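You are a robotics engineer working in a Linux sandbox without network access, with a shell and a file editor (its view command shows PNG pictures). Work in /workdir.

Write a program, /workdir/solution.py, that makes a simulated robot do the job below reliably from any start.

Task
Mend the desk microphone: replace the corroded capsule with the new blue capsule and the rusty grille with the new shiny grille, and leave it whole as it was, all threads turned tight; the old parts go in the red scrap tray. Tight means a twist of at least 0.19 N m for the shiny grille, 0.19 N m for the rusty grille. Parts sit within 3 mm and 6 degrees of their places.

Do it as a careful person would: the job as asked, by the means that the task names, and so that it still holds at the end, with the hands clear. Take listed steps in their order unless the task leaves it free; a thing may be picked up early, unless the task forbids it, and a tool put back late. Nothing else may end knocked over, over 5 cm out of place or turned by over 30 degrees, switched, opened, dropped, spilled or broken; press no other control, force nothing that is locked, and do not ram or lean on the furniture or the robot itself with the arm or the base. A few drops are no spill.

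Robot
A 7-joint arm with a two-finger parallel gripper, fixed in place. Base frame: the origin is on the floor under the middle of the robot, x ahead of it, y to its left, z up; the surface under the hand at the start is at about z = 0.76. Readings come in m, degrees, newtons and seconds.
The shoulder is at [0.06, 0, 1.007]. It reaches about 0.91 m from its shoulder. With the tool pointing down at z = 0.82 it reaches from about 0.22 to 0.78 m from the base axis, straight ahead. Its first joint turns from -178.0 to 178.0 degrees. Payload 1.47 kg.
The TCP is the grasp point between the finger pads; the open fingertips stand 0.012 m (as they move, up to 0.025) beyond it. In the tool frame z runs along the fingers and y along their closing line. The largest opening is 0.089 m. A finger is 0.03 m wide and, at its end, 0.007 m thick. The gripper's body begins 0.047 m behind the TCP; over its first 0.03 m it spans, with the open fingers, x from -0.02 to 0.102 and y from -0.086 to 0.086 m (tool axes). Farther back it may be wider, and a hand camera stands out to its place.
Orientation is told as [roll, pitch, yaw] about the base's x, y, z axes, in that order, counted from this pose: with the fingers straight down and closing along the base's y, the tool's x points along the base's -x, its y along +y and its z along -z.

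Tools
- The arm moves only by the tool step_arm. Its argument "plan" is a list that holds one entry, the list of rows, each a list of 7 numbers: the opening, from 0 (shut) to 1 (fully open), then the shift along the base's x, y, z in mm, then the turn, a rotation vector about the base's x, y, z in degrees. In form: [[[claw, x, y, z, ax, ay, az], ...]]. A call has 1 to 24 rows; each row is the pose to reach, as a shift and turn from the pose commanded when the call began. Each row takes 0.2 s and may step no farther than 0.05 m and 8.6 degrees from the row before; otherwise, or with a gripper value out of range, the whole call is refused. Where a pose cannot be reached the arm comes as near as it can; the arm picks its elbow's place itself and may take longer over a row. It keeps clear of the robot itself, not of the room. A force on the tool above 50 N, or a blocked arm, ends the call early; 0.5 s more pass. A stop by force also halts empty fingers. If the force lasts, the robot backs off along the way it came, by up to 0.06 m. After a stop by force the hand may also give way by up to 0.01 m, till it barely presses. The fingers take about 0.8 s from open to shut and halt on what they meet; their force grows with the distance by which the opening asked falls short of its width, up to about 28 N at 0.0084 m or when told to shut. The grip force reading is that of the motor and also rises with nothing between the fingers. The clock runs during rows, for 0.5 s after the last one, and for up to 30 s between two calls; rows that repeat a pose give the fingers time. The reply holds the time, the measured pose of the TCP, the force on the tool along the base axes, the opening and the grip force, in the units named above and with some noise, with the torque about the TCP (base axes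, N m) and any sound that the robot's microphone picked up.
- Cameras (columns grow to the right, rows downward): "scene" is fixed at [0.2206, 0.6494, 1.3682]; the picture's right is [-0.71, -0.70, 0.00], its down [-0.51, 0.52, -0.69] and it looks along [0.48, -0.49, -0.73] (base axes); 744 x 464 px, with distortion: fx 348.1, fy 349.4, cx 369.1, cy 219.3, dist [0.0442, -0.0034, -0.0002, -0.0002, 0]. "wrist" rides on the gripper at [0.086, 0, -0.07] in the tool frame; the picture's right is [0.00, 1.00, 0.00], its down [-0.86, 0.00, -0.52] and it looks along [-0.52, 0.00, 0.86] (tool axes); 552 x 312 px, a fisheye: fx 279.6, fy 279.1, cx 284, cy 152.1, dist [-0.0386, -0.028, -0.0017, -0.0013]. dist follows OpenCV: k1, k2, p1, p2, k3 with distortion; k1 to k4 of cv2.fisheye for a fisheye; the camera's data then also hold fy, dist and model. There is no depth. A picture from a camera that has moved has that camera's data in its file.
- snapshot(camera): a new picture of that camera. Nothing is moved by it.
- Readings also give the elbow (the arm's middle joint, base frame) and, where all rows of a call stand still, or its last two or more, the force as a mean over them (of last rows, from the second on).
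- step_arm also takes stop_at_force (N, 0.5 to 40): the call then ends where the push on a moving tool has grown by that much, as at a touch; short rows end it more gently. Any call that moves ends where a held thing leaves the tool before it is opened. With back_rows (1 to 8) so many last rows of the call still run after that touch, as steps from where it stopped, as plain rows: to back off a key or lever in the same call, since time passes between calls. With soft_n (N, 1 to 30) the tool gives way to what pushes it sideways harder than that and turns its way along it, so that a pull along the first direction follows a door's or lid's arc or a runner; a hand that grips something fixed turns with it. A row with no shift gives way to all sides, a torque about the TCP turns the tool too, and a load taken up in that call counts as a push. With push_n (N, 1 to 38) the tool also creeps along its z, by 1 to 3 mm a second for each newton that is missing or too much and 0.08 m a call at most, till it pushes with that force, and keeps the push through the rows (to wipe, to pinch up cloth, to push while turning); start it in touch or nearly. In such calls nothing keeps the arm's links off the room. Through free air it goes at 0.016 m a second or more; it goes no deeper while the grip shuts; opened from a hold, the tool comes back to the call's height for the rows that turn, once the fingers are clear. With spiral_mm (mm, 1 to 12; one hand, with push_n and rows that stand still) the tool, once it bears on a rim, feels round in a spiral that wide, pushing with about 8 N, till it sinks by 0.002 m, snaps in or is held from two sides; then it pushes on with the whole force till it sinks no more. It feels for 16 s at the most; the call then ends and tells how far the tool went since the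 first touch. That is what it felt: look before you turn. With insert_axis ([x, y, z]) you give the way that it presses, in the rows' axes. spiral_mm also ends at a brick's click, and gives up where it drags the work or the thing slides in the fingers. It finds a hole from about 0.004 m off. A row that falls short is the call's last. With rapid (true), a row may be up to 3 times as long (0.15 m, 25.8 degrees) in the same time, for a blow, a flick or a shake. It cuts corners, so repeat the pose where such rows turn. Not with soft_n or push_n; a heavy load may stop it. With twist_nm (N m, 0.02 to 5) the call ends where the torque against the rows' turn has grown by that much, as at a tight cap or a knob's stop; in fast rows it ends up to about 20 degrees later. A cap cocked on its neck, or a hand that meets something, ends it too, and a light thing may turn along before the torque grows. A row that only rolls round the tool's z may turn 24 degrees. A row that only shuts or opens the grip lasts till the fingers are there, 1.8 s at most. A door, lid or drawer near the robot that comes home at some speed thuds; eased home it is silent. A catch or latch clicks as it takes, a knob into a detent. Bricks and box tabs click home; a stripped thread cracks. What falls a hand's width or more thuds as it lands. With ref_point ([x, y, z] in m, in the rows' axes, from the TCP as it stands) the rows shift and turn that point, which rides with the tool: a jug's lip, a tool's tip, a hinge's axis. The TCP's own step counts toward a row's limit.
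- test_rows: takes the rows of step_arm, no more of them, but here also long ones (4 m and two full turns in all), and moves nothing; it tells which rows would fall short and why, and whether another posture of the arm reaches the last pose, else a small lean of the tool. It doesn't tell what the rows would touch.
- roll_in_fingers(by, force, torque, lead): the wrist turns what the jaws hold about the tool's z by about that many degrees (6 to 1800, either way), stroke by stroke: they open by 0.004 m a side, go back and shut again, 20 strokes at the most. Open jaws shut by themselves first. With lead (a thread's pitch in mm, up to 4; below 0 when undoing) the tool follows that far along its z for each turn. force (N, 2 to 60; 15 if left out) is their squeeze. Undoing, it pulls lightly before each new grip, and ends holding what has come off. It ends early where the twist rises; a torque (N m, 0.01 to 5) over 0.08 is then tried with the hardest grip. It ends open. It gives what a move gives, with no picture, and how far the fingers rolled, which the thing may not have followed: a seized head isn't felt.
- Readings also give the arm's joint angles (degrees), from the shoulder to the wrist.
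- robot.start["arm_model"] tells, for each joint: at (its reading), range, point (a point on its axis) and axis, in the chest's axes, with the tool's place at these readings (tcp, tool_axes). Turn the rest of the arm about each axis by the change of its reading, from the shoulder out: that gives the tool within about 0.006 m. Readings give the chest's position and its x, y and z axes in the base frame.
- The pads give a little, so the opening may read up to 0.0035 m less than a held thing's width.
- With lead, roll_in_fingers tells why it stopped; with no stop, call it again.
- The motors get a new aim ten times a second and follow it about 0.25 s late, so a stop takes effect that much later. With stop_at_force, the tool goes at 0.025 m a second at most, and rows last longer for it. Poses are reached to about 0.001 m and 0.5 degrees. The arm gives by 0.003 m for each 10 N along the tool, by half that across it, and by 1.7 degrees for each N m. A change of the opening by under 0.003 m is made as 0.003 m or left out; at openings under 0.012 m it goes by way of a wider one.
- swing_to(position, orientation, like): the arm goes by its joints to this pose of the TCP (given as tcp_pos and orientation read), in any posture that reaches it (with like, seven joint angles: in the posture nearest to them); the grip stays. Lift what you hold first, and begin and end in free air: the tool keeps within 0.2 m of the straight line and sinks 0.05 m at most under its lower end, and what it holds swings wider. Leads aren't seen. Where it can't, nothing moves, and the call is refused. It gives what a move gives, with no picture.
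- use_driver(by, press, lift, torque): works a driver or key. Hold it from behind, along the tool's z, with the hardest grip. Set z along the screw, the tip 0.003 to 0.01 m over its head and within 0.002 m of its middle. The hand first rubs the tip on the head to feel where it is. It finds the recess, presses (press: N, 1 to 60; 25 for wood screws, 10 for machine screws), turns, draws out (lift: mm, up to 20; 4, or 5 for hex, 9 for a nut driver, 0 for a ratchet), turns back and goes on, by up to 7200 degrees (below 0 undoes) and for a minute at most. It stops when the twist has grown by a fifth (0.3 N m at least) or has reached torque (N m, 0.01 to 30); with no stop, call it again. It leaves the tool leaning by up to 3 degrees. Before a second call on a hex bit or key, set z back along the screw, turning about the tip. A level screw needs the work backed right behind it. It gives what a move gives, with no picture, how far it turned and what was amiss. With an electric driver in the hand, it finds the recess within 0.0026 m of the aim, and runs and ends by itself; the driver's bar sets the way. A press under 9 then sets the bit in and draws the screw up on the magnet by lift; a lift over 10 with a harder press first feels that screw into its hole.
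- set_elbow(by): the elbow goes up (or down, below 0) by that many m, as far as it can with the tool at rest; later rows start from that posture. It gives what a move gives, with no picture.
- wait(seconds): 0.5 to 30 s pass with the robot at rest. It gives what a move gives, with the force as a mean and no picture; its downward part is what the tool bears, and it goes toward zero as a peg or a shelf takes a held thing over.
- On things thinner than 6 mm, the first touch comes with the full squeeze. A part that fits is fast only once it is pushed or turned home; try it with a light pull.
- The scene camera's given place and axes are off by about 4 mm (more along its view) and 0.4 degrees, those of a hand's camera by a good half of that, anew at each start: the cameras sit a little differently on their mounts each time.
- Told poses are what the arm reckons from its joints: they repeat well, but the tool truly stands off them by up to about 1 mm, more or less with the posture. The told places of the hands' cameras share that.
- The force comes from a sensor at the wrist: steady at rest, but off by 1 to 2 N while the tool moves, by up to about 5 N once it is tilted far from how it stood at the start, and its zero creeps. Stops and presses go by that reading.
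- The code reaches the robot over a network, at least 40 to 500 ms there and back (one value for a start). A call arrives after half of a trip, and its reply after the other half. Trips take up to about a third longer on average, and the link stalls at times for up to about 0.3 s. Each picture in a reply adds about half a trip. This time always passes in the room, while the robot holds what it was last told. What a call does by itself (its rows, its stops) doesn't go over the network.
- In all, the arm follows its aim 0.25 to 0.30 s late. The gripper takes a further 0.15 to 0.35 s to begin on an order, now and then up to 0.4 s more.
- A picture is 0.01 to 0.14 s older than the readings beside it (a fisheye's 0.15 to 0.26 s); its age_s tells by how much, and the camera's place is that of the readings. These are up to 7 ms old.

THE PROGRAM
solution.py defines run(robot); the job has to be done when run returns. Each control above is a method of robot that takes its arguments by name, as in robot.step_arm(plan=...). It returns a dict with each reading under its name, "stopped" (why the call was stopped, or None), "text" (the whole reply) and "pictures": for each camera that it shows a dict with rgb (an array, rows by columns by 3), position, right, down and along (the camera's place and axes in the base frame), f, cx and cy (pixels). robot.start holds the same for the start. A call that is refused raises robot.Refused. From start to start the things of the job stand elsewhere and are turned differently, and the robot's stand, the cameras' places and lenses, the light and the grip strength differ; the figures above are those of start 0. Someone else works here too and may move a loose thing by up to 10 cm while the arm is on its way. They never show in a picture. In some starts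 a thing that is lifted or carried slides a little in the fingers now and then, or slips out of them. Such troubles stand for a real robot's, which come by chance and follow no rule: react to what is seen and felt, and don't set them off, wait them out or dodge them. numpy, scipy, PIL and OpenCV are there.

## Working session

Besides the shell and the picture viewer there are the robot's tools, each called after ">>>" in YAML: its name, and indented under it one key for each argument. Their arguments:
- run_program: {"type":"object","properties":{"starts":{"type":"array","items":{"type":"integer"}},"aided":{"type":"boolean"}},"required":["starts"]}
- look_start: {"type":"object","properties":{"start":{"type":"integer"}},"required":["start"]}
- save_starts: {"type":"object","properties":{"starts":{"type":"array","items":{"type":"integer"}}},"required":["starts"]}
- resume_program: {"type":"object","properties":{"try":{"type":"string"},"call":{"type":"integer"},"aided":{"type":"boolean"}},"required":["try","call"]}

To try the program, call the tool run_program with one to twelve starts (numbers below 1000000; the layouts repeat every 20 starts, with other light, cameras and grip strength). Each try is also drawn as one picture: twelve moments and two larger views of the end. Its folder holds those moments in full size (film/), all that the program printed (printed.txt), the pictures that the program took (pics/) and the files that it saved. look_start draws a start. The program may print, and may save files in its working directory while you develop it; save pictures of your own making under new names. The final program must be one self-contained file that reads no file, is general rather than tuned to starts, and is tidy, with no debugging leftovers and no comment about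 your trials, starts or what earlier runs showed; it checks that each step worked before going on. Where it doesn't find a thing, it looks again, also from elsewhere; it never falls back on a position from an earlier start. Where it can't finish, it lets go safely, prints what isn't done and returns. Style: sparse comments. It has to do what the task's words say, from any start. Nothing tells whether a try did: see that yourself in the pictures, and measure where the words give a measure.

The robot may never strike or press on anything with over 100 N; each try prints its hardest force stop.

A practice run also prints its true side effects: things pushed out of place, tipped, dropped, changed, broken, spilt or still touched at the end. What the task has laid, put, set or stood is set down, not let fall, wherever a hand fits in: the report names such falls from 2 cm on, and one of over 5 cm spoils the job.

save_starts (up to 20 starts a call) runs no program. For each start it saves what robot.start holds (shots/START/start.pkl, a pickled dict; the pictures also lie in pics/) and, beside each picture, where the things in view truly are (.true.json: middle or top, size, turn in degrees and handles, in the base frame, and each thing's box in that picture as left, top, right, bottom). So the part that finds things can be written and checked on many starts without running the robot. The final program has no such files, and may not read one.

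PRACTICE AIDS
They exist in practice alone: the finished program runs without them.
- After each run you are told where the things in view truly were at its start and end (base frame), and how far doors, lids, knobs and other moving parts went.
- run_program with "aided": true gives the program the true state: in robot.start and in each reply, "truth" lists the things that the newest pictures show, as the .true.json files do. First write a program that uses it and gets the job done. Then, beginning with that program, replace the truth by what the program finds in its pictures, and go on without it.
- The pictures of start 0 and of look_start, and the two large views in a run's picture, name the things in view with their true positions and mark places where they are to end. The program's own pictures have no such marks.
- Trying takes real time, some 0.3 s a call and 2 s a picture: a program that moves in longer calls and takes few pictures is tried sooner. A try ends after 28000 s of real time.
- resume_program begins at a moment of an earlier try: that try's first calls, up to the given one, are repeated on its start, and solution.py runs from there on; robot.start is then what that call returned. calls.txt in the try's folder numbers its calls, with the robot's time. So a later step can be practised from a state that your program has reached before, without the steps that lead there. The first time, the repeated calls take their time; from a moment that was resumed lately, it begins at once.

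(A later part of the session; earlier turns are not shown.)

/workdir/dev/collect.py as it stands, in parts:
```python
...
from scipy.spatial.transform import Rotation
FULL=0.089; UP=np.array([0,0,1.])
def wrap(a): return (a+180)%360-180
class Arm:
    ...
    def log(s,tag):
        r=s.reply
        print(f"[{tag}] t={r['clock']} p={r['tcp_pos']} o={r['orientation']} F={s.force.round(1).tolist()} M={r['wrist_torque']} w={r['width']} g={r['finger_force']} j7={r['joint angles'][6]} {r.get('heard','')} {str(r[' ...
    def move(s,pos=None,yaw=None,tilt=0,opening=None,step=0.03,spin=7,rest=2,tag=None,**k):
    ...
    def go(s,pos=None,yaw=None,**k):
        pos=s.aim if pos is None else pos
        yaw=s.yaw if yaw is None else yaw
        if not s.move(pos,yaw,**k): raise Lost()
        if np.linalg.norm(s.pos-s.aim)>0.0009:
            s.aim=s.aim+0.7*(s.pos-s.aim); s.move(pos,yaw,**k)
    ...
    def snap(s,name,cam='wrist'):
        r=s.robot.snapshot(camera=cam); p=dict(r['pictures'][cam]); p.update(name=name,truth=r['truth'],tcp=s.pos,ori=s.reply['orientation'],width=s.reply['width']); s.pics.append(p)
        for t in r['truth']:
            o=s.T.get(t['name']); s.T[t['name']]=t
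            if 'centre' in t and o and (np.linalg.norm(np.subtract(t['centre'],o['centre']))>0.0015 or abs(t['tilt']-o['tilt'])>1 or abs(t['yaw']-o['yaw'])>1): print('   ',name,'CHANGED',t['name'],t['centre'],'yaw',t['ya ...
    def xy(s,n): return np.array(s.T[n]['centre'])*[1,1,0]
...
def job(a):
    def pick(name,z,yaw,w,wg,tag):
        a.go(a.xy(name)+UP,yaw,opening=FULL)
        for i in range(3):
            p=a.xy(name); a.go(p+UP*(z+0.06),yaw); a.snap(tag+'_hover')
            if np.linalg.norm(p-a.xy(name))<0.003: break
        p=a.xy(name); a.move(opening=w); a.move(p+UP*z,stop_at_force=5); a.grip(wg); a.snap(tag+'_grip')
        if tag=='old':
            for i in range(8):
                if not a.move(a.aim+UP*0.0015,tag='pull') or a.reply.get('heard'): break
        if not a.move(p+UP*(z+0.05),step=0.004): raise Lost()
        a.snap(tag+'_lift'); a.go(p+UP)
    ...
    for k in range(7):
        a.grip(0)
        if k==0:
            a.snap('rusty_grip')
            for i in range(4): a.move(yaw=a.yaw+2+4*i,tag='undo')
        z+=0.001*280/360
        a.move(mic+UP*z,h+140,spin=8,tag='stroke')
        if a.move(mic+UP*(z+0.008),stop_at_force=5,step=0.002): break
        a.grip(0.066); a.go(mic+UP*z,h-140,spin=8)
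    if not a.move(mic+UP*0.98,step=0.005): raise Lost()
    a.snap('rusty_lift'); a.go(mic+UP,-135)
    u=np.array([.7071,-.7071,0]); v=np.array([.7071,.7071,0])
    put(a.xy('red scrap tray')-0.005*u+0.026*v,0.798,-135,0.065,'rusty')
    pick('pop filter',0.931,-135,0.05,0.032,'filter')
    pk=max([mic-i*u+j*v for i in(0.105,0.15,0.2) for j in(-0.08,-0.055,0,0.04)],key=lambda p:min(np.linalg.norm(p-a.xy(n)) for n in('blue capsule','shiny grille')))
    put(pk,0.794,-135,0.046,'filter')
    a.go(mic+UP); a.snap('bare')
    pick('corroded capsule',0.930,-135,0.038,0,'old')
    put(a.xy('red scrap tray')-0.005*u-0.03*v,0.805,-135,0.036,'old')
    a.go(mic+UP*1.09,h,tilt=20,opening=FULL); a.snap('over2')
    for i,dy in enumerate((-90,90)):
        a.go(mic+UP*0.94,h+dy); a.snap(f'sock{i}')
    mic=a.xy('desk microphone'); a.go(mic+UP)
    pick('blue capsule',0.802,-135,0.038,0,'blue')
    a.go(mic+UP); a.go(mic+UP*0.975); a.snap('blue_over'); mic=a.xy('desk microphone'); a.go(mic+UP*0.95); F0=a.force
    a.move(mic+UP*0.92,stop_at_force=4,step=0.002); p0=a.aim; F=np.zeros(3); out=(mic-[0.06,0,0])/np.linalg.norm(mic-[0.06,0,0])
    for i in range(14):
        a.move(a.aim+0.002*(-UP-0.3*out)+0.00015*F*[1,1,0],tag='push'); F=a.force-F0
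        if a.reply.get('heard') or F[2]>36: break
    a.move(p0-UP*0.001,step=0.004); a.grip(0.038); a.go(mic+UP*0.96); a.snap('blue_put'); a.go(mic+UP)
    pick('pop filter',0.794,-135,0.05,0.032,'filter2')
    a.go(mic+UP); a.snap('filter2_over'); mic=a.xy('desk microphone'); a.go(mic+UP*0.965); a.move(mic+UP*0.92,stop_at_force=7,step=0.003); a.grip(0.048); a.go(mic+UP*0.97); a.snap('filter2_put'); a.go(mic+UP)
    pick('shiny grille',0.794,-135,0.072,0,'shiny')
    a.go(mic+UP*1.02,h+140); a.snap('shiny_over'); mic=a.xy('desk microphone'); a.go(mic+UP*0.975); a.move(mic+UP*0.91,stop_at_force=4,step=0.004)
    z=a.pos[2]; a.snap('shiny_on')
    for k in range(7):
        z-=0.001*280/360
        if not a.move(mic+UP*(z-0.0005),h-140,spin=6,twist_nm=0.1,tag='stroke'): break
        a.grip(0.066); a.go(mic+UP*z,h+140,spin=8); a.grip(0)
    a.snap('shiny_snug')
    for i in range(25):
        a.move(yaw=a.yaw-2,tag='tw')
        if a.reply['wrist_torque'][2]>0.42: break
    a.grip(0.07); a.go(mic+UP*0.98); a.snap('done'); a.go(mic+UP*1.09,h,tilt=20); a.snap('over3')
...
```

```bash
cd /workdir; grep -v -E "tape|battery" runs/011_start12/printed.txt | cut -c1-200 | sed 's/the force on the tool changed by as much.*/force/' | sed -n '1,60p'; ls runs/011_start12/film
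```

```text
[grip] t=28.3 p=[0.4469, 0.518, 0.9955] o=[-0.2, -0.1, 93.4] F=[0.2, -0.3, 0.8] M=[0.04, 0.04, -0.01] w=0.0 g=22.3 j7=131.2  
[None] t=31.5 p=[0.4468, 0.5181, 0.9754] o=[-0.2, -0.1, 93.4] F=[0.1, -0.1, 0.7] M=[-0.03, 0.05, 0.0] w=0.0 g=22.9 j7=130.8  stopped in row 13: force
[grip] t=34.3 p=[0.4475, 0.5176, 0.9949] o=[0.1, 0.3, 93.3] F=[0.1, -0.2, 0.4] M=[0.03, 0.02, 0.0] w=0.0697 g=0.0 j7=131.4  
[grip] t=40.3 p=[0.4469, 0.5179, 0.9221] o=[0.2, 0.3, 93.3] F=[-1.3, -1.0, 1.1] M=[0.02, 0.06, -0.03] w=0.0531 g=27.5 j7=130.2  
[undo] t=41.6 p=[0.447, 0.5179, 0.9221] o=[0.2, 0.3, 94.8] F=[-2.6, -1.5, 1.1] M=[0.08, 0.02, -0.35] w=0.0531 g=27.1 j7=128.8  
[undo] t=42.9 p=[0.447, 0.5179, 0.9221] o=[0.2, 0.3, 100.5] F=[-2.2, -2.0, 1.4] M=[0.12, 0.05, -0.33] w=0.0531 g=27.6 j7=123.5  
[undo] t=44.3 p=[0.4471, 0.5179, 0.9222] o=[0.2, 0.3, 110.9] F=[-2.2, -1.6, 0.6] M=[0.04, 0.03, -0.2] w=0.0531 g=26.9 j7=113.8  
[undo] t=45.7 p=[0.4471, 0.518, 0.9222] o=[0.3, 0.3, 125.2] F=[-2.1, -1.7, 0.8] M=[0.07, 0.03, -0.05] w=0.0531 g=27.1 j7=100.5  
[stroke] t=51.1 p=[0.4468, 0.518, 0.9228] o=[0.1, 0.2, -42.9] F=[-2.4, -1.7, 0.7] M=[0.07, 0.04, -0.05] w=0.0531 g=27.7 j7=-80.0  
[stroke] t=53.5 p=[0.4469, 0.518, 0.923] o=[0.2, 0.3, 12.9] F=[-2.8, -1.9, 0.8] M=[0.09, -0.02, -0.05] w=0.0531 g=28.1 j7=-133.2  
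[None] t=55.0 p=[0.4469, 0.518, 0.923] o=[0.3, 0.3, 12.9] F=[-1.1, -0.8, -1.0] M=[0.05, 0.03, 0.03] w=0.0531 g=28.1 j7=-133.1  stopped in row 4: force
[grip] t=56.4 p=[0.4473, 0.5182, 0.923] o=[-0.2, -0.1, 12.8] F=[0.4, -0.3, 0.1] M=[0.04, 0.06, -0.01] w=0.066 g=0.0 j7=-132.8  
[grip] t=67.0 p=[0.4471, 0.518, 0.9232] o=[0.0, -0.4, 93.4] F=[-1.1, -1.3, 0.6] M=[0.05, 0.05, -0.03] w=0.0536 g=27.3 j7=130.7  
[stroke] t=72.4 p=[0.4471, 0.518, 0.9237] o=[-0.1, -0.4, -74.5] F=[-0.2, -0.3, 0.3] M=[0.04, 0.0, -0.01] w=0.0536 g=28.2 j7=-50.4  
[stroke] t=75.7 p=[0.4472, 0.5181, 0.924] o=[-0.1, -0.4, 13.3] F=[0.8, 0.1, 0.7] M=[0.04, 0.1, 0.03] w=0.0536 g=27.2 j7=-132.6  
[None] t=77.0 p=[0.4472, 0.5181, 0.924] o=[-0.1, -0.4, 13.3] F=[0.5, -0.5, -1.1] M=[0.01, 0.12, 0.03] w=0.0536 g=27.3 j7=-132.5  stopped in row 4: force
[grip] t=78.5 p=[0.4473, 0.5181, 0.924] o=[0.0, 0.1, 13.3] F=[0.5, -0.6, 0.5] M=[0.09, 0.08, -0.02] w=0.0665 g=0.0 j7=-132.8  
[grip] t=90.3 p=[0.4472, 0.5181, 0.9239] o=[-0.1, 0.2, 93.3] F=[0.6, 0.2, 0.6] M=[0.0, 0.1, -0.01] w=0.0545 g=27.4 j7=131.5  
[stroke] t=95.7 p=[0.4472, 0.5181, 0.9244] o=[-0.1, 0.2, -74.7] F=[-0.2, -0.3, 0.6] M=[0.01, 0.02, -0.01] w=0.0545 g=27.8 j7=-49.4  
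[stroke] t=99.0 p=[0.4472, 0.5182, 0.9247] o=[-0.1, 0.2, 13.5] F=[0.1, -0.1, 0.4] M=[0.04, 0.03, -0.01] w=0.0545 g=27.0 j7=-132.8  
[None] t=100.4 p=[0.4472, 0.5182, 0.9247] o=[-0.1, 0.2, 13.5] F=[-0.2, -0.7, -1.1] M=[0.05, 0.04, 0.01] w=0.0545 g=27.5 j7=-132.8  stopped in row 4: force
[grip] t=101.8 p=[0.4472, 0.5182, 0.9247] o=[-0.1, 0.2, 13.5] F=[-0.1, 0.0, 0.4] M=[-0.01, -0.02, -0.01] w=0.066 g=0.1 j7=-132.8  
[grip] t=112.8 p=[0.4471, 0.518, 0.9247] o=[0.1, -0.2, 93.1] F=[0.6, -0.2, 0.2] M=[0.04, 0.05, -0.01] w=0.0531 g=27.8 j7=131.6  
[stroke] t=118.2 p=[0.4471, 0.518, 0.9252] o=[0.1, -0.2, -75.0] F=[0.0, -0.1, 0.2] M=[0.01, 0.02, -0.02] w=0.0531 g=27.3 j7=-48.8  
[stroke] t=121.4 p=[0.4467, 0.5178, 0.9253] o=[0.1, -0.2, 12.8] F=[0.6, -0.1, 0.8] M=[0.02, 0.1, -0.02] w=0.0531 g=27.4 j7=-132.0  
    rusty_lift CHANGED rusty grille [0.447, 0.518, 0.98] yaw -6.0 tilt 0 rel [ 1.  0. -1.]
    rusty_over CHANGED rusty grille [0.573, 0.423, 0.823] yaw -154.0 tilt 0 rel [-0.  0.  0.]
[None] t=138.5 p=[0.574, 0.4227, 0.7983] o=[0.0, 0.0, -135.1] F=[0.5, -0.4, 0.6] M=[0.05, 0.05, 0.0] w=0.0531 g=27.4 j7=-6.7  stopped in row 2: force
[grip] t=139.8 p=[0.574, 0.4227, 0.7983] o=[0.0, 0.0, -135.2] F=[0.3, -0.3, 0.6] M=[0.04, 0.03, -0.01] w=0.0649 g=0.0 j7=-6.7  
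    rusty_put CHANGED rusty grille [0.574, 0.423, 0.798] yaw -154.0 tilt 0 rel [  1.   0. -80.]
[grip] t=153.7 p=[0.4469, 0.5177, 0.9311] o=[0.0, 0.0, -135.1] F=[0.4, -0.1, 0.8] M=[0.03, 0.07, -0.02] w=0.0361 g=18.2 j7=8.6  
    filter_lift CHANGED pop filter [0.447, 0.518, 0.968] yaw -45.0 tilt 0 rel [  0.  -0. -13.]
    filter_over CHANGED pop filter [0.316, 0.536, 0.806] yaw -45.0 tilt 0 rel [  1.   1. -13.]
[None] t=165.3 p=[0.3156, 0.5356, 0.7939] o=[0.0, 0.0, -135.1] F=[0.4, -0.1, 1.1] M=[0.03, 0.07, -0.01] w=0.0361 g=18.5 j7=20.6  stopped in row 2: force
[grip] t=166.5 p=[0.3156, 0.5355, 0.7939] o=[0.0, 0.0, -135.1] F=[0.4, -0.2, 0.7] M=[0.06, 0.04, -0.01] w=0.046 g=0.0 j7=20.6  
    filter_put CHANGED pop filter [0.316, 0.536, 0.781] yaw -45.0 tilt 0 rel [ -1.  -0. -93.]
[grip] t=182.2 p=[0.4471, 0.5179, 0.93] o=[0.0, 0.0, -135.1] F=[0.1, -0.3, 0.6] M=[0.04, -0.02, -0.01] w=0.0239 g=27.6 j7=8.9  
[pull] t=183.5 p=[0.4471, 0.5179, 0.93] o=[0.0, -0.1, -135.1] F=[0.5, 0.1, -1.2] M=[0.03, -0.02, -0.01] w=0.0239 g=28.2 j7=8.9  
[pull] t=184.7 p=[0.4471, 0.5179, 0.93] o=[0.0, -0.1, -135.1] F=[0.8, 0.5, -5.7] M=[0.07, -0.04, -0.01] w=0.0239 g=27.9 j7=8.9  
[pull] t=185.9 p=[0.4471, 0.5179, 0.93] o=[0.0, -0.1, -135.1] F=[0.4, 0.0, -9.4] M=[0.07, -0.01, -0.01] w=0.0239 g=27.9 j7=8.9  
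[pull] t=187.2 p=[0.4473, 0.5183, 0.9362] o=[0.0, 0.0, -135.1] F=[0.3, -0.3, 0.3] M=[-0.01, 0.07, -0.02] w=0.0239 g=28.1 j7=8.9 pop 
    old_lift CHANGED corroded capsule [0.447, 0.518, 0.959] yaw -45.0 tilt 1 rel [  0.  -0. -21.]
    old_over CHANGED corroded capsule [0.535, 0.383, 0.809] yaw -45.0 tilt 1 rel [  0.  -0. -21.]
[None] t=198.4 p=[0.5344, 0.3833, 0.8052] o=[0.0, 0.0, -135.1] F=[0.1, -0.1, 1.4] M=[0.03, 0.03, -0.01] w=0.0239 g=27.8 j7=-6.8  stopped in row 2: force
[grip] t=200.1 p=[0.5344, 0.3833, 0.8051] o=[0.0, 0.0, -135.1] F=[0.2, -0.0, 0.8] M=[0.01, 0.0, -0.01] w=0.0357 g=0.0 j7=-6.8  
    old_put CHANGED corroded capsule [0.534, 0.383, 0.784] yaw -45.0 tilt 0 rel [   0.   -0. -101.]
Traceback (most recent call last):
  File "solution.py", line 117, in run
    try: job(a)
         ~~~^^^
  File "solution.py", line 89, in job
    put(a.xy('red scrap tray')-0.005*u-0.03*v,0.805,-135,0.036,'old')
    ~~~^^^^^^^^^^^^^^^^^^^^^^^^^^^^^^^^^^^^^^^^^^^^^^^^^^^^^^^^^^^^^^
  File "solution.py", line 63, in put
    a.go(p+UP,yaw); a.go(p+UP*(z+0.025)); a.snap(tag+'_over'); a.move(p+UP*(z-0.01),stop_at_force=3); a.grip(w); a.go(p+UP*(z+0.08)); a.snap(tag+'_put'); a.go(p+UP)
                                                                                                                                      ~~~~~~^^^^^^^^^^^^
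00_0s.png
01_23s.png
02_34s.png
03_51s.png
04_67s.png
05_78s.png
06_96s.png
07_107s.png
08_134s.png
09_157s.png
10_175s.png
11_202s.png
```

View /workdir/runs/011_start12/film.png

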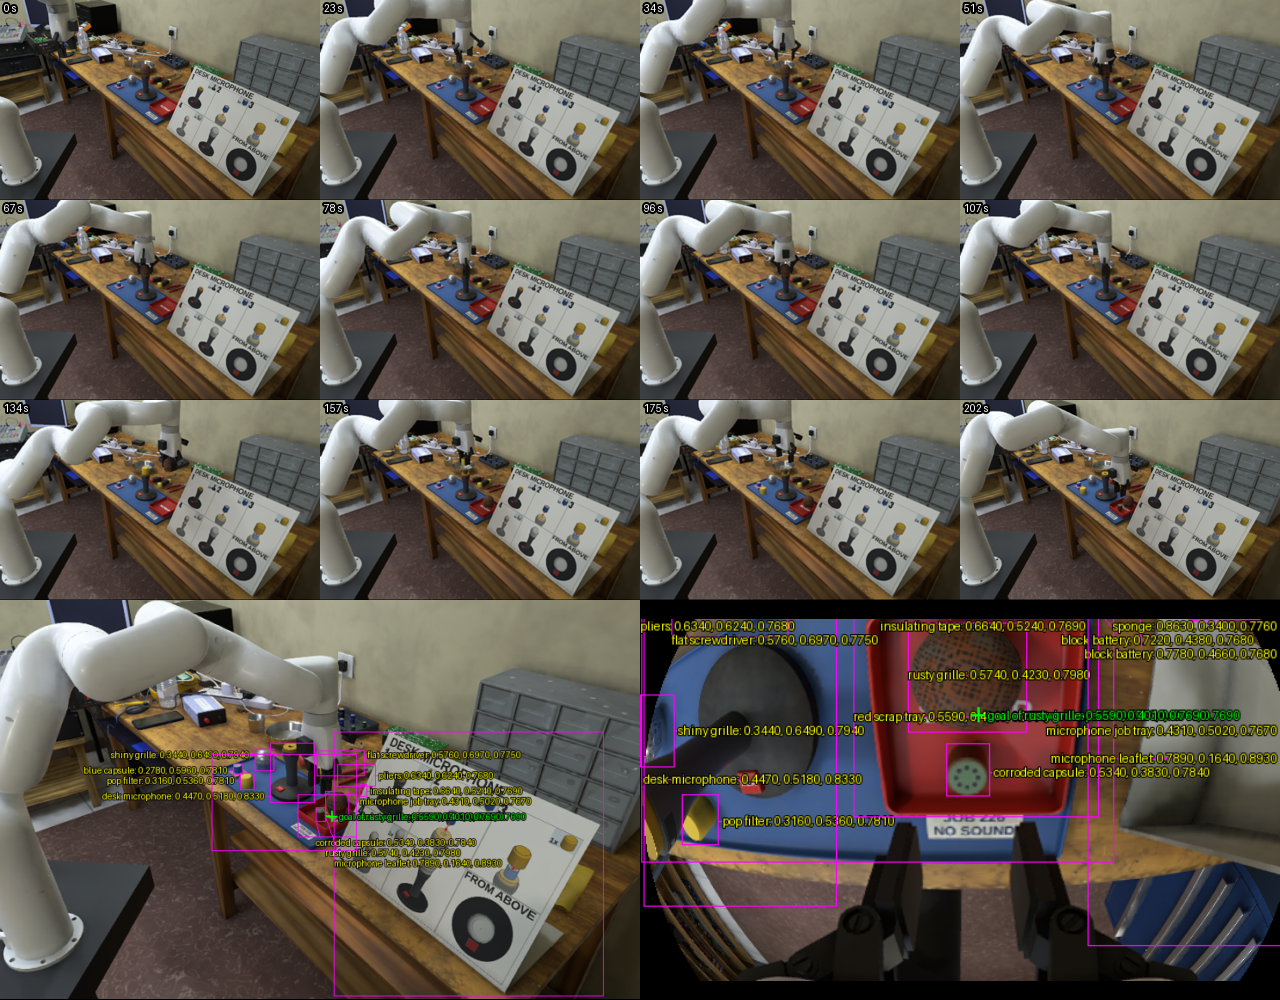

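```bash
cd /workdir; python3 - <<'E'
import cv2,numpy as np
a,b=[cv2.imread('runs/011_start12/film/'+n,0).astype(np.float32) for n in('00_0s.png','10_175s.png')]
h,w=a.shape; sl=np.s_[int(h*.45):int(h*.8),int(w*.62):int(w*.8)]
print(a.shape,cv2.phaseCorrelate(a[sl],b[sl]))
E
ls -l --time-style=full-iso runs/011_*/pics.pkl runs/011_*/solution.py runs/011_*/printed.txt | cut -c24-; grep -v -E "tape|battery" runs/011_start1/printed.txt | cut -c1-200 | sed 's/the force on the tool changed by as much.*/force/' | sed -n '/old_put/,/shiny_snug/p' | grep -v grip | cut -c1-165
```

```text
(400, 640) ((0.027969414729888342, 0.052547151100185374), 1.0531054225232865)
t 21824727 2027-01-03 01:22:46.465051129 +0000 runs/011_start1/pics.pkl
t    22639 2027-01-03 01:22:46.437051130 +0000 runs/011_start1/printed.txt
t     7570 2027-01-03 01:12:34.968193256 +0000 runs/011_start1/solution.py
t 10392097 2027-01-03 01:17:09.701066253 +0000 runs/011_start12/pics.pkl
t    12088 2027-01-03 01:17:09.701066253 +0000 runs/011_start12/printed.txt
t     7570 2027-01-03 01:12:34.334824339 +0000 runs/011_start12/solution.py
t  4676386 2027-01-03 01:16:21.757965498 +0000 runs/011_start9/pics.pkl
t     8575 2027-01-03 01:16:21.761068405 +0000 runs/011_start9/printed.txt
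t     7570 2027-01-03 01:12:34.024852455 +0000 runs/011_start9/solution.py
    old_put CHANGED corroded capsule [0.498, 0.134, 0.784] yaw -45.0 tilt 0 rel [  -2.   -1. -101.]
    blue_lift CHANGED blue capsule [0.243, 0.348, 0.831] yaw -45.0 tilt 0 rel [ -1.  -1. -21.]
    blue_over CHANGED blue capsule [0.412, 0.269, 0.954] yaw -50.0 tilt 0 rel [ -0.  -1. -21.]
[None] t=269.0 p=[0.4122, 0.2704, 0.9314] o=[0.0, 0.0, -135.0] F=[0.1, 0.0, 0.8] M=[0.02, 0.05, -0.01] w=0.024 g=28.4 j7=-9.7  stopped in row 12: force
[push] t=270.4 p=[0.412, 0.2701, 0.9314] o=[0.0, 0.2, -135.0] F=[0.5, 0.7, 3.5] M=[0.06, 0.03, -0.01] w=0.024 g=28.2 j7=-9.8  
[push] t=271.7 p=[0.4121, 0.27, 0.9313] o=[0.1, 0.3, -135.0] F=[-0.3, 0.1, 7.2] M=[0.05, 0.04, -0.01] w=0.024 g=27.8 j7=-9.8  
[push] t=273.1 p=[0.4121, 0.27, 0.9313] o=[0.1, 0.4, -135.0] F=[-0.0, -0.2, 10.2] M=[0.03, 0.06, -0.02] w=0.024 g=28.1 j7=-9.8  
[push] t=274.4 p=[0.4125, 0.2702, 0.9312] o=[0.2, 0.5, -135.0] F=[-1.1, -1.1, 14.1] M=[0.03, 0.09, -0.01] w=0.024 g=27.7 j7=-9.8  
[push] t=275.7 p=[0.4123, 0.2701, 0.9312] o=[0.3, 0.8, -135.0] F=[0.6, 0.3, 16.2] M=[0.03, 0.09, -0.01] w=0.024 g=27.9 j7=-9.9  
[push] t=277.1 p=[0.4123, 0.2701, 0.9311] o=[0.3, 0.8, -135.0] F=[-0.3, -0.5, 20.0] M=[0.03, 0.09, -0.01] w=0.024 g=27.6 j7=-9.9  
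[push] t=278.4 p=[0.4123, 0.2702, 0.931] o=[0.4, 1.0, -135.0] F=[0.1, -0.8, 23.0] M=[0.02, 0.09, -0.01] w=0.024 g=27.8 j7=-9.9  
[push] t=279.8 p=[0.4121, 0.2704, 0.9297] o=[0.3, 1.1, -134.9] F=[-0.8, 0.2, 25.2] M=[0.03, 0.14, 0.01] w=0.024 g=27.4 j7=-10.1 snap 
    blue_put CHANGED blue capsule [0.412, 0.27, 0.909] yaw -50.0 tilt 0 rel [ -0.  -0. -51.]
    filter2_lift CHANGED pop filter [0.283, 0.287, 0.831] yaw -45.0 tilt 0 rel [  1.   0. -13.]
    filter2_over CHANGED pop filter [0.412, 0.27, 0.987] yaw -45.0 tilt 0 rel [ -0.   0. -12.]
[None] t=312.1 p=[0.4119, 0.2702, 0.9306] o=[-0.1, 0.0, -135.1] F=[0.2, -0.6, 1.2] M=[0.04, 0.06, -0.02] w=0.036 g=18.2 j7=-9.6  stopped in row 14: force
    filter2_put CHANGED pop filter [0.412, 0.27, 0.918] yaw -45.0 tilt 0 rel [ -0.  -0. -52.]
    shiny_hover CHANGED shiny grille [0.359, 0.363, 0.794] yaw -44.0 tilt 0 rel [ 50. -38. -60.]
    shiny_lift CHANGED shiny grille [0.36, 0.364, 0.844] yaw -44.0 tilt 0 rel [1. 1. 0.]
    shiny_over CHANGED shiny grille [0.412, 0.27, 1.019] yaw 88.0 tilt 0 rel [ 0.  0. -1.]
[None] t=350.1 p=[0.4122, 0.2703, 0.9254] o=[0.0, 0.1, -2.6] F=[0.5, -0.1, 0.3] M=[0.0, 0.04, 0.01] w=0.0545 g=28.1 j7=-141.3  stopped in row 15: force
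    shiny_on CHANGED shiny grille [0.412, 0.27, 0.925] yaw 88.0 tilt 0 rel [-0. -0. -0.]
[stroke] t=355.9 p=[0.4117, 0.2702, 0.925] o=[0.0, 0.0, -145.3] F=[0.1, -0.1, 0.0] M=[0.04, 0.04, 0.01] w=0.0545 g=27.6 j7=1.3  
[stroke] t=362.7 p=[0.4121, 0.2704, 0.9247] o=[0.0, 0.1, 77.6] F=[0.2, -0.4, 0.1] M=[0.09, 0.04, 0.0] w=0.0545 g=27.9 j7=138.5  
[stroke] t=363.6 p=[0.4121, 0.2704, 0.9247] o=[0.0, 0.1, 77.6] F=[0.2, -0.5, 0.1] M=[0.12, 0.05, -0.02] w=0.0545 g=27.3 j7=138.5  
[stroke] t=381.9 p=[0.4119, 0.2701, 0.9247] o=[0.2, 0.0, -145.5] F=[-0.1, -1.0, 2.9] M=[0.09, 0.09, 0.01] w=0.0536 g=28.1 j7=2.1  
[stroke] t=387.5 p=[0.4119, 0.2702, 0.9244] o=[0.2, 0.0, 77.6] F=[-0.2, -0.9, 2.8] M=[0.09, 0.1, 0.01] w=0.0536 g=27.8 j7=138.6  
[stroke] t=388.4 p=[0.412, 0.2702, 0.9244] o=[0.2, 0.0, 77.6] F=[-0.2, -0.9, 2.8] M=[0.1, 0.1, 0.01] w=0.0536 g=27.7 j7=138.6  
[stroke] t=409.9 p=[0.4119, 0.27, 0.9233] o=[0.2, -0.1, -145.2] F=[-0.2, -0.8, 2.5] M=[0.07, 0.11, 0.0] w=0.0536 g=27.8 j7=2.0  
[stroke] t=415.4 p=[0.4123, 0.2704, 0.9231] o=[0.2, -0.1, 77.6] F=[-0.4, -0.7, 2.9] M=[0.1, 0.04, 0.01] w=0.0536 g=26.5 j7=138.7  
[stroke] t=416.4 p=[0.4123, 0.2704, 0.9231] o=[0.2, -0.1, 77.6] F=[-0.3, -0.7, 2.9] M=[0.12, 0.08, 0.0] w=0.0536 g=27.6 j7=138.8  
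[stroke] t=436.8 p=[0.4119, 0.2701, 0.9224] o=[0.1, 0.0, -145.3] F=[0.4, -0.4, -0.2] M=[0.07, 0.05, -0.02] w=0.0545 g=28.1 j7=2.1  
[stroke] t=441.5 p=[0.4119, 0.2705, 0.9222] o=[0.1, 0.0, 139.2] F=[0.4, 0.2, 0.2] M=[0.06, 0.03, -0.16] w=0.0545 g=27.6 j7=77.5  stopped in row 14: the torque grew b
    shiny_snug CHANGED shiny grille [0.412, 0.27, 0.922] yaw 110.0 tilt 0 rel [ 0. -1. -0.]
```

```bash
cd /workdir; python3 - <<'E'
s=open('dev/collect.py').read()
s=s.replace("if 'centre' in t and o and (","if 'tilt' in t and o and any(k in t['name'] for k in('grille','capsule','filter','micro','scrap')) and (")
s=s.replace("FULL=0.089;","import builtins\nLOG=open('log.txt','w')\ndef print(*a): builtins.print(*a,file=LOG,flush=True)\nFULL=0.089;")
s=s.replace("a.go(a.xy(name)+UP,yaw,opening=FULL)","a.go(a.xy(name)+UP,yaw,opening=0.07)")
s=s.replace("""            if np.linalg.norm(p-a.xy(name))<0.003: break
""","""            if np.linalg.norm(p-a.xy(name))<0.003: break
            a.go(p+UP); d=a.xy('desk microphone')-a.xy(name)
            if 0.03<np.linalg.norm(d)<0.13: yaw=h+np.clip(wrap(np.degrees(np.arctan2(d[1],d[0]))-h),-140,140)
            a.go(a.xy(name)+UP,yaw)
""")
s=s.replace("a.go(mic+UP*z,h-140,spin=8)","a.go(mic+UP*z); a.go(mic+UP*z,h-140,spin=20)").replace("a.go(mic+UP*z,h+140,spin=8)","a.go(mic+UP*z); a.go(mic+UP*z,h+140,spin=20)")
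s=s.replace("a.go(mic+UP); a.go(mic+UP*0.975)","a.go(mic+UP,-135); a.go(mic+UP*0.975)").replace("spin=6,twist","spin=7,twist")
s=s.replace("str(r['stopped'] or '').split('; the comm')[0]","str(r['stopped'] or '').split('; the comm')[0].replace('the force on the tool changed by as much as was asked','force')")
open('dev/collect.py','w').write(s)
E
cp dev/collect.py solution.py
```

```text
(no output)
```

>>> run_program:
  starts: [2,3,4,5,6,7,8,9,12,14,16,17]
  aided: true

```text
start 2: the program ran to its end; ended at 397 s after 212 calls; force stops 0; side effects: none; picture: runs/012_start2/film.png
truly, at the start (base frame, m): blue capsule middle [0.207, 0.525, 0.781], turned -45.0 degrees; shiny grille middle [0.273, 0.578, 0.794], turned -45.0 degrees; rusty grille middle [0.376, 0.447, 0.922], turned -45.0 degrees; mic scrap top [0.488, 0.33, 0.769], turned -45.0 degrees; red scrap tray middle [0.488, 0.33, 0.777], turned -45.0 degrees; microphone leaflet middle [0.697, 0.122, 0.893], turned -45.0 degrees; desk microphone middle [0.376, 0.447, 0.833], turned -45.0 degrees; block battery middle [0.652, 0.367, 0.768], turned -35.0 degrees; microphone job tray middle [0.36, 0.431, 0.767], turned -45.0 degrees; insulating tape middle [0.594, 0.453, 0.769], turned -45.0 degrees
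truly, at the end (base frame, m): shiny grille middle [0.376, 0.447, 0.922], turned 104.0 degrees; corroded capsule middle [0.464, 0.312, 0.784], turned -45.0 degrees; rusty grille middle [0.503, 0.352, 0.798], turned -155.0 degrees; mic scrap top [0.488, 0.33, 0.769], turned -45.0 degrees; desk microphone middle [0.376, 0.447, 0.833], turned -45.0 degrees; microphone job tray middle [0.36, 0.432, 0.767], turned -45.0 degrees; red scrap tray middle [0.488, 0.33, 0.777], turned -45.0 degrees; flat screwdriver middle [0.505, 0.626, 0.775], turned 50.0 degrees; pliers middle [0.564, 0.553, 0.768], turned 35.0 degrees; cross screwdriver middle [0.459, 0.658, 0.775], turned 39.0 degrees; insulating tape middle [0.594, 0.453, 0.769], turned -45.0 degrees; insulating tape middle [0.657, 0.502, 0.769], turned -45.0 degrees; block battery middle [0.652, 0.367, 0.768], turned -35.0 degrees

start 3: the program ran to its end; ended at 495 s after 219 calls; force stops 0; side effects: none; picture: runs/012_start3/film.png
truly, at the start (base frame, m): blue capsule middle [0.242, 0.561, 0.781], turned -45.0 degrees; shiny grille middle [0.309, 0.613, 0.794], turned -45.0 degrees; rusty grille middle [0.411, 0.482, 0.922], turned -45.0 degrees; mic scrap top [0.523, 0.365, 0.769], turned -45.0 degrees; desk microphone middle [0.411, 0.482, 0.833], turned -45.0 degrees; microphone job tray middle [0.396, 0.467, 0.767], turned -45.0 degrees
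truly, at the end (base frame, m): shiny grille middle [0.411, 0.482, 0.922], turned -177.0 degrees; corroded capsule middle [0.497, 0.348, 0.784], turned -45.0 degrees; rusty grille middle [0.537, 0.386, 0.798], turned -153.0 degrees; mic scrap top [0.523, 0.365, 0.769], turned -45.0 degrees; desk microphone middle [0.411, 0.482, 0.833], turned -45.0 degrees; microphone job tray middle [0.396, 0.467, 0.767], turned -45.0 degrees; red scrap tray middle [0.523, 0.365, 0.777], turned -45.0 degrees; flat screwdriver middle [0.541, 0.661, 0.775], turned 50.0 degrees; pliers middle [0.599, 0.588, 0.768], turned 35.0 degrees; cross screwdriver middle [0.495, 0.693, 0.775], turned 39.0 degrees; insulating tape middle [0.629, 0.488, 0.769], turned -45.0 degrees; insulating tape middle [0.693, 0.538, 0.769], turned -45.0 degrees; block battery middle [0.687, 0.402, 0.768], turned -35.0 degrees

start 4: the program ran to its end; ended at 428 s after 218 calls; force stops 0; side effects: none; picture: runs/012_start4/film.png
truly, at the start (base frame, m): blue capsule middle [0.313, 0.49, 0.781], turned -45.0 degrees; shiny grille middle [0.38, 0.543, 0.794], turned -45.0 degrees; rusty grille middle [0.482, 0.412, 0.922], turned -45.0 degrees; mic scrap top [0.594, 0.294, 0.769], turned -45.0 degrees
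truly, at the end (base frame, m): shiny grille middle [0.481, 0.412, 0.922], turned 94.0 degrees; corroded capsule middle [0.569, 0.278, 0.784], turned -45.0 degrees; rusty grille middle [0.608, 0.318, 0.798], turned -145.0 degrees; mic scrap top [0.593, 0.294, 0.769], turned -45.0 degrees; desk microphone middle [0.481, 0.412, 0.833], turned -45.0 degrees; microphone job tray middle [0.466, 0.396, 0.767], turned -45.0 degrees; red scrap tray middle [0.593, 0.294, 0.777], turned -45.0 degrees; flat screwdriver middle [0.611, 0.591, 0.775], turned 50.0 degrees; pliers middle [0.67, 0.518, 0.768], turned 35.0 degrees; cross screwdriver middle [0.565, 0.622, 0.775], turned 39.0 degrees; insulating tape middle [0.7, 0.417, 0.769], turned -45.0 degrees; insulating tape middle [0.763, 0.467, 0.769], turned -45.0 degrees; block battery middle [0.758, 0.332, 0.768], turned -35.0 degrees

start 5: the program ran to its end; ended at 421 s after 211 calls; force stops 0; side effects: none; picture: runs/012_start5/film.png
truly, at the start (base frame, m): blue capsule middle [0.313, 0.49, 0.781], turned -45.0 degrees; shiny grille middle [0.38, 0.543, 0.794], turned -45.0 degrees; rusty grille middle [0.482, 0.412, 0.922], turned -45.0 degrees; mic scrap top [0.594, 0.294, 0.769], turned -45.0 degrees
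truly, at the end (base frame, m): shiny grille middle [0.482, 0.412, 0.922], turned 94.0 degrees; corroded capsule middle [0.568, 0.278, 0.784], turned -45.0 degrees; rusty grille middle [0.608, 0.318, 0.798], turned -145.0 degrees; mic scrap top [0.594, 0.295, 0.769], turned -45.0 degrees; desk microphone middle [0.482, 0.412, 0.833], turned -45.0 degrees; microphone job tray middle [0.466, 0.396, 0.767], turned -45.0 degrees; red scrap tray middle [0.594, 0.295, 0.777], turned -45.0 degrees; flat screwdriver middle [0.611, 0.591, 0.775], turned 50.0 degrees; pliers middle [0.67, 0.518, 0.768], turned 35.0 degrees; cross screwdriver middle [0.565, 0.622, 0.775], turned 39.0 degrees; insulating tape middle [0.7, 0.417, 0.769], turned -45.0 degrees; insulating tape middle [0.763, 0.467, 0.769], turned -45.0 degrees; block battery middle [0.758, 0.332, 0.768], turned -35.0 degrees

start 6: the program ran to its end; ended at 538 s after 232 calls; force stops 0; side effects: none; picture: runs/012_start6/film.png
truly, at the start (base frame, m): blue capsule middle [0.242, 0.49, 0.781], turned -45.0 degrees; shiny grille middle [0.309, 0.542, 0.794], turned -45.0 degrees; rusty grille middle [0.411, 0.412, 0.922], turned -45.0 degrees; mic scrap top [0.523, 0.294, 0.769], turned -45.0 degrees; desk microphone middle [0.411, 0.412, 0.833], turned -45.0 degrees; microphone job tray middle [0.396, 0.396, 0.767], turned -45.0 degrees; red scrap tray middle [0.523, 0.294, 0.777], turned -45.0 degrees
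truly, at the end (base frame, m): shiny grille middle [0.411, 0.412, 0.922], turned -63.0 degrees; corroded capsule middle [0.498, 0.277, 0.784], turned -45.0 degrees; rusty grille middle [0.538, 0.317, 0.798], turned -150.0 degrees; mic scrap top [0.523, 0.295, 0.769], turned -45.0 degrees; desk microphone middle [0.411, 0.412, 0.833], turned -45.0 degrees; microphone job tray middle [0.396, 0.396, 0.767], turned -45.0 degrees; red scrap tray middle [0.523, 0.295, 0.777], turned -45.0 degrees; flat screwdriver middle [0.541, 0.591, 0.775], turned 50.0 degrees; pliers middle [0.599, 0.518, 0.768], turned 35.0 degrees; cross screwdriver middle [0.495, 0.622, 0.775], turned 39.0 degrees; insulating tape middle [0.629, 0.417, 0.769], turned -45.0 degrees; insulating tape middle [0.693, 0.467, 0.769], turned -45.0 degrees; block battery middle [0.687, 0.332, 0.768], turned -35.0 degrees

start 7: the program ran to its end; ended at 426 s after 221 calls; force stops 0; side effects: none; picture: runs/012_start7/film.png
truly, at the start (base frame, m): blue capsule middle [0.278, 0.455, 0.781], turned -45.0 degrees; shiny grille middle [0.344, 0.507, 0.794], turned -45.0 degrees; rusty grille middle [0.447, 0.376, 0.922], turned -45.0 degrees; mic scrap top [0.559, 0.259, 0.769], turned -45.0 degrees; desk microphone middle [0.447, 0.376, 0.833], turned -45.0 degrees; microphone job tray middle [0.431, 0.361, 0.767], turned -45.0 degrees
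truly, at the end (base frame, m): shiny grille middle [0.447, 0.376, 0.922], turned 93.0 degrees; corroded capsule middle [0.535, 0.242, 0.784], turned -45.0 degrees; rusty grille middle [0.575, 0.281, 0.798], turned -145.0 degrees; mic scrap top [0.559, 0.259, 0.769], turned -45.0 degrees; desk microphone middle [0.447, 0.376, 0.833], turned -45.0 degrees; microphone job tray middle [0.431, 0.361, 0.767], turned -45.0 degrees; red scrap tray middle [0.559, 0.259, 0.777], turned -45.0 degrees; flat screwdriver middle [0.576, 0.555, 0.775], turned 50.0 degrees; pliers middle [0.634, 0.482, 0.768], turned 35.0 degrees; cross screwdriver middle [0.53, 0.587, 0.775], turned 39.0 degrees; insulating tape middle [0.665, 0.382, 0.769], turned -45.0 degrees; block battery middle [0.722, 0.296, 0.768], turned -35.0 degrees; insulating tape middle [0.728, 0.432, 0.769], turned -45.0 degrees

start 8: the program ran to its end; ended at 444 s after 211 calls; force stops 0; side effects: none; picture: runs/012_start8/film.png
truly, at the start (base frame, m): blue capsule middle [0.101, 0.49, 0.781], turned -45.0 degrees; shiny grille middle [0.167, 0.542, 0.794], turned -45.0 degrees; rusty grille middle [0.27, 0.412, 0.922], turned -45.0 degrees; mic scrap top [0.382, 0.294, 0.769], turned -45.0 degrees
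truly, at the end (base frame, m): shiny grille middle [0.27, 0.412, 0.922], turned 112.0 degrees; corroded capsule middle [0.357, 0.275, 0.784], turned -44.0 degrees; rusty grille middle [0.397, 0.316, 0.798], turned -164.0 degrees; mic scrap top [0.382, 0.294, 0.769], turned -45.0 degrees; desk microphone middle [0.27, 0.412, 0.833], turned -46.0 degrees; microphone job tray middle [0.255, 0.396, 0.767], turned -45.0 degrees; red scrap tray middle [0.382, 0.294, 0.777], turned -45.0 degrees; flat screwdriver middle [0.399, 0.591, 0.775], turned 50.0 degrees; pliers middle [0.457, 0.518, 0.768], turned 35.0 degrees; cross screwdriver middle [0.353, 0.622, 0.775], turned 39.0 degrees; insulating tape middle [0.488, 0.417, 0.769], turned -45.0 degrees; insulating tape middle [0.551, 0.467, 0.769], turned -45.0 degrees; block battery middle [0.546, 0.332, 0.768], turned -35.0 degrees

start 9: the program ran to its end; ended at 433 s after 221 calls; force stops 0; side effects: none; picture: runs/012_start9/film.png
truly, at the start (base frame, m): blue capsule middle [0.348, 0.455, 0.781], turned -45.0 degrees; shiny grille middle [0.415, 0.507, 0.794], turned -45.0 degrees; rusty grille middle [0.517, 0.376, 0.922], turned -45.0 degrees; mic scrap top [0.629, 0.259, 0.769], turned -45.0 degrees; desk microphone middle [0.517, 0.376, 0.833], turned -45.0 degrees; red scrap tray middle [0.629, 0.259, 0.777], turned -45.0 degrees; microphone job tray middle [0.502, 0.361, 0.767], turned -45.0 degrees
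truly, at the end (base frame, m): shiny grille middle [0.517, 0.376, 0.922], turned 89.0 degrees; corroded capsule middle [0.603, 0.241, 0.784], turned -44.0 degrees; rusty grille middle [0.642, 0.28, 0.798], turned -139.0 degrees; mic scrap top [0.629, 0.259, 0.769], turned -45.0 degrees; desk microphone middle [0.517, 0.376, 0.833], turned -45.0 degrees; microphone job tray middle [0.502, 0.361, 0.767], turned -45.0 degrees; red scrap tray middle [0.629, 0.259, 0.777], turned -45.0 degrees; flat screwdriver middle [0.647, 0.555, 0.775], turned 50.0 degrees; pliers middle [0.705, 0.482, 0.768], turned 35.0 degrees; cross screwdriver middle [0.601, 0.587, 0.775], turned 39.0 degrees; insulating tape middle [0.735, 0.382, 0.769], turned -45.0 degrees; block battery middle [0.793, 0.296, 0.768], turned -35.0 degrees; insulating tape middle [0.799, 0.432, 0.769], turned -45.0 degrees

start 12: the program ran to its end; ended at 315 s after 185 calls; force stops 0; side effects: none; picture: runs/012_start12/film.png
truly, at the start (base frame, m): blue capsule middle [0.278, 0.596, 0.781], turned -45.0 degrees; shiny grille middle [0.344, 0.649, 0.794], turned -45.0 degrees; rusty grille middle [0.447, 0.518, 0.922], turned -45.0 degrees; mic scrap top [0.558, 0.4, 0.769], turned -45.0 degrees; desk microphone middle [0.447, 0.518, 0.833], turned -45.0 degrees
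truly, at the end (base frame, m): pop filter middle [0.447, 0.517, 0.922], turned 27.0 degrees; shiny grille middle [0.355, 0.638, 0.794], turned -45.0 degrees; corroded capsule middle [0.534, 0.383, 0.784], turned -45.0 degrees; rusty grille middle [0.574, 0.423, 0.798], turned -153.0 degrees; mic scrap top [0.559, 0.401, 0.769], turned -45.0 degrees; desk microphone middle [0.446, 0.517, 0.833], turned -44.0 degrees; microphone job tray middle [0.431, 0.502, 0.767], turned -45.0 degrees; red scrap tray middle [0.559, 0.401, 0.777], turned -45.0 degrees; flat screwdriver middle [0.576, 0.697, 0.775], turned 50.0 degrees; pliers middle [0.634, 0.624, 0.768], turned 35.0 degrees; cross screwdriver middle [0.53, 0.729, 0.775], turned 39.0 degrees; insulating tape middle [0.664, 0.524, 0.769], turned -45.0 degrees; insulating tape middle [0.728, 0.573, 0.769], turned -45.0 degrees; block battery middle [0.722, 0.438, 0.768], turned -35.0 degrees; steel parts dish middle [0.389, 0.842, 0.781], turned -45.0 degrees; block battery middle [0.778, 0.466, 0.768], turned -65.0 degrees

start 14: the program ran to its end; ended at 521 s after 215 calls; force stops 0; side effects: none; picture: runs/012_start14/film.png
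truly, at the start (base frame, m): blue capsule middle [0.207, 0.384, 0.781], turned -45.0 degrees; shiny grille middle [0.273, 0.436, 0.794], turned -45.0 degrees; rusty grille middle [0.376, 0.306, 0.922], turned -45.0 degrees; mic scrap top [0.488, 0.188, 0.769], turned -45.0 degrees; desk microphone middle [0.376, 0.306, 0.833], turned -45.0 degrees; microphone job tray middle [0.361, 0.29, 0.767], turned -45.0 degrees; flat screwdriver middle [0.505, 0.485, 0.775], turned 50.0 degrees; cross screwdriver middle [0.459, 0.516, 0.775], turned 39.0 degrees; pliers middle [0.564, 0.412, 0.768], turned 35.0 degrees; red scrap tray middle [0.488, 0.188, 0.777], turned -45.0 degrees; insulating tape middle [0.594, 0.311, 0.769], turned -45.0 degrees; insulating tape middle [0.657, 0.361, 0.769], turned -45.0 degrees; steel parts dish middle [0.318, 0.629, 0.781], turned -45.0 degrees; block battery middle [0.652, 0.226, 0.768], turned -35.0 degrees
truly, at the end (base frame, m): shiny grille middle [0.376, 0.306, 0.922], turned 93.0 degrees; corroded capsule middle [0.462, 0.169, 0.784], turned -45.0 degrees; rusty grille middle [0.502, 0.209, 0.798], turned -144.0 degrees; mic scrap top [0.488, 0.188, 0.769], turned -45.0 degrees; desk microphone middle [0.376, 0.306, 0.833], turned -46.0 degrees; microphone job tray middle [0.36, 0.29, 0.767], turned -45.0 degrees; red scrap tray middle [0.488, 0.188, 0.777], turned -45.0 degrees; flat screwdriver middle [0.505, 0.485, 0.775], turned 50.0 degrees; pliers middle [0.564, 0.412, 0.768], turned 35.0 degrees; cross screwdriver middle [0.459, 0.516, 0.775], turned 39.0 degrees; insulating tape middle [0.594, 0.311, 0.769], turned -45.0 degrees; insulating tape middle [0.657, 0.361, 0.769], turned -45.0 degrees; block battery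 middle [0.652, 0.226, 0.768], turned -35.0 degrees

start 16: the program ran to its end; ended at 476 s after 234 calls; force stops 0; side effects: none; picture: runs/012_start16/film.png
truly, at the start (base frame, m): blue capsule middle [0.278, 0.596, 0.781], turned -45.0 degrees; shiny grille middle [0.344, 0.649, 0.794], turned -45.0 degrees; rusty grille middle [0.447, 0.518, 0.922], turned -45.0 degrees; mic scrap top [0.558, 0.4, 0.769], turned -45.0 degrees; desk microphone middle [0.447, 0.518, 0.833], turned -45.0 degrees
truly, at the end (base frame, m): pop filter middle [0.448, 0.519, 0.918], turned -109.0 degrees; shiny grille middle [0.355, 0.638, 0.794], turned -46.0 degrees; corroded capsule middle [0.534, 0.383, 0.784], turned -45.0 degrees; rusty grille middle [0.574, 0.423, 0.798], turned -151.0 degrees; mic scrap top [0.559, 0.401, 0.769], turned -45.0 degrees; desk microphone middle [0.448, 0.519, 0.833], turned -46.0 degrees; microphone job tray middle [0.431, 0.502, 0.767], turned -45.0 degrees; red scrap tray middle [0.559, 0.401, 0.777], turned -45.0 degrees; flat screwdriver middle [0.576, 0.697, 0.775], turned 50.0 degrees; pliers middle [0.634, 0.624, 0.768], turned 35.0 degrees; cross screwdriver middle [0.53, 0.729, 0.775], turned 39.0 degrees; insulating tape middle [0.664, 0.524, 0.769], turned -45.0 degrees; insulating tape middle [0.728, 0.573, 0.769], turned -45.0 degrees; block battery middle [0.722, 0.438, 0.768], turned -35.0 degrees

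start 17: the program ran to its end; ended at 418 s after 214 calls; force stops 0; side effects: none; picture: runs/012_start17/film.png
truly, at the start (base frame, m): blue capsule middle [0.207, 0.525, 0.781], turned -45.0 degrees; shiny grille middle [0.273, 0.578, 0.794], turned -45.0 degrees; rusty grille middle [0.376, 0.447, 0.922], turned -45.0 degrees; mic scrap top [0.488, 0.33, 0.769], turned -45.0 degrees; microphone leaflet middle [0.704, 0.064, 0.893], turned -46.0 degrees; red scrap tray middle [0.488, 0.33, 0.777], turned -45.0 degrees
truly, at the end (base frame, m): shiny grille middle [0.374, 0.447, 0.922], turned 104.0 degrees; corroded capsule middle [0.462, 0.313, 0.784], turned -43.0 degrees; rusty grille middle [0.501, 0.352, 0.798], turned -154.0 degrees; mic scrap top [0.487, 0.33, 0.769], turned -45.0 degrees; desk microphone middle [0.374, 0.447, 0.833], turned -45.0 degrees; microphone job tray middle [0.36, 0.431, 0.767], turned -45.0 degrees; red scrap tray middle [0.487, 0.33, 0.777], turned -45.0 degrees; flat screwdriver middle [0.505, 0.626, 0.775], turned 50.0 degrees; pliers middle [0.564, 0.553, 0.768], turned 35.0 degrees; cross screwdriver middle [0.459, 0.658, 0.775], turned 39.0 degrees; insulating tape middle [0.594, 0.453, 0.769], turned -45.0 degrees; insulating tape middle [0.657, 0.502, 0.769], turned -45.0 degrees; block battery middle [0.652, 0.367, 0.768], turned -35.0 degrees
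```

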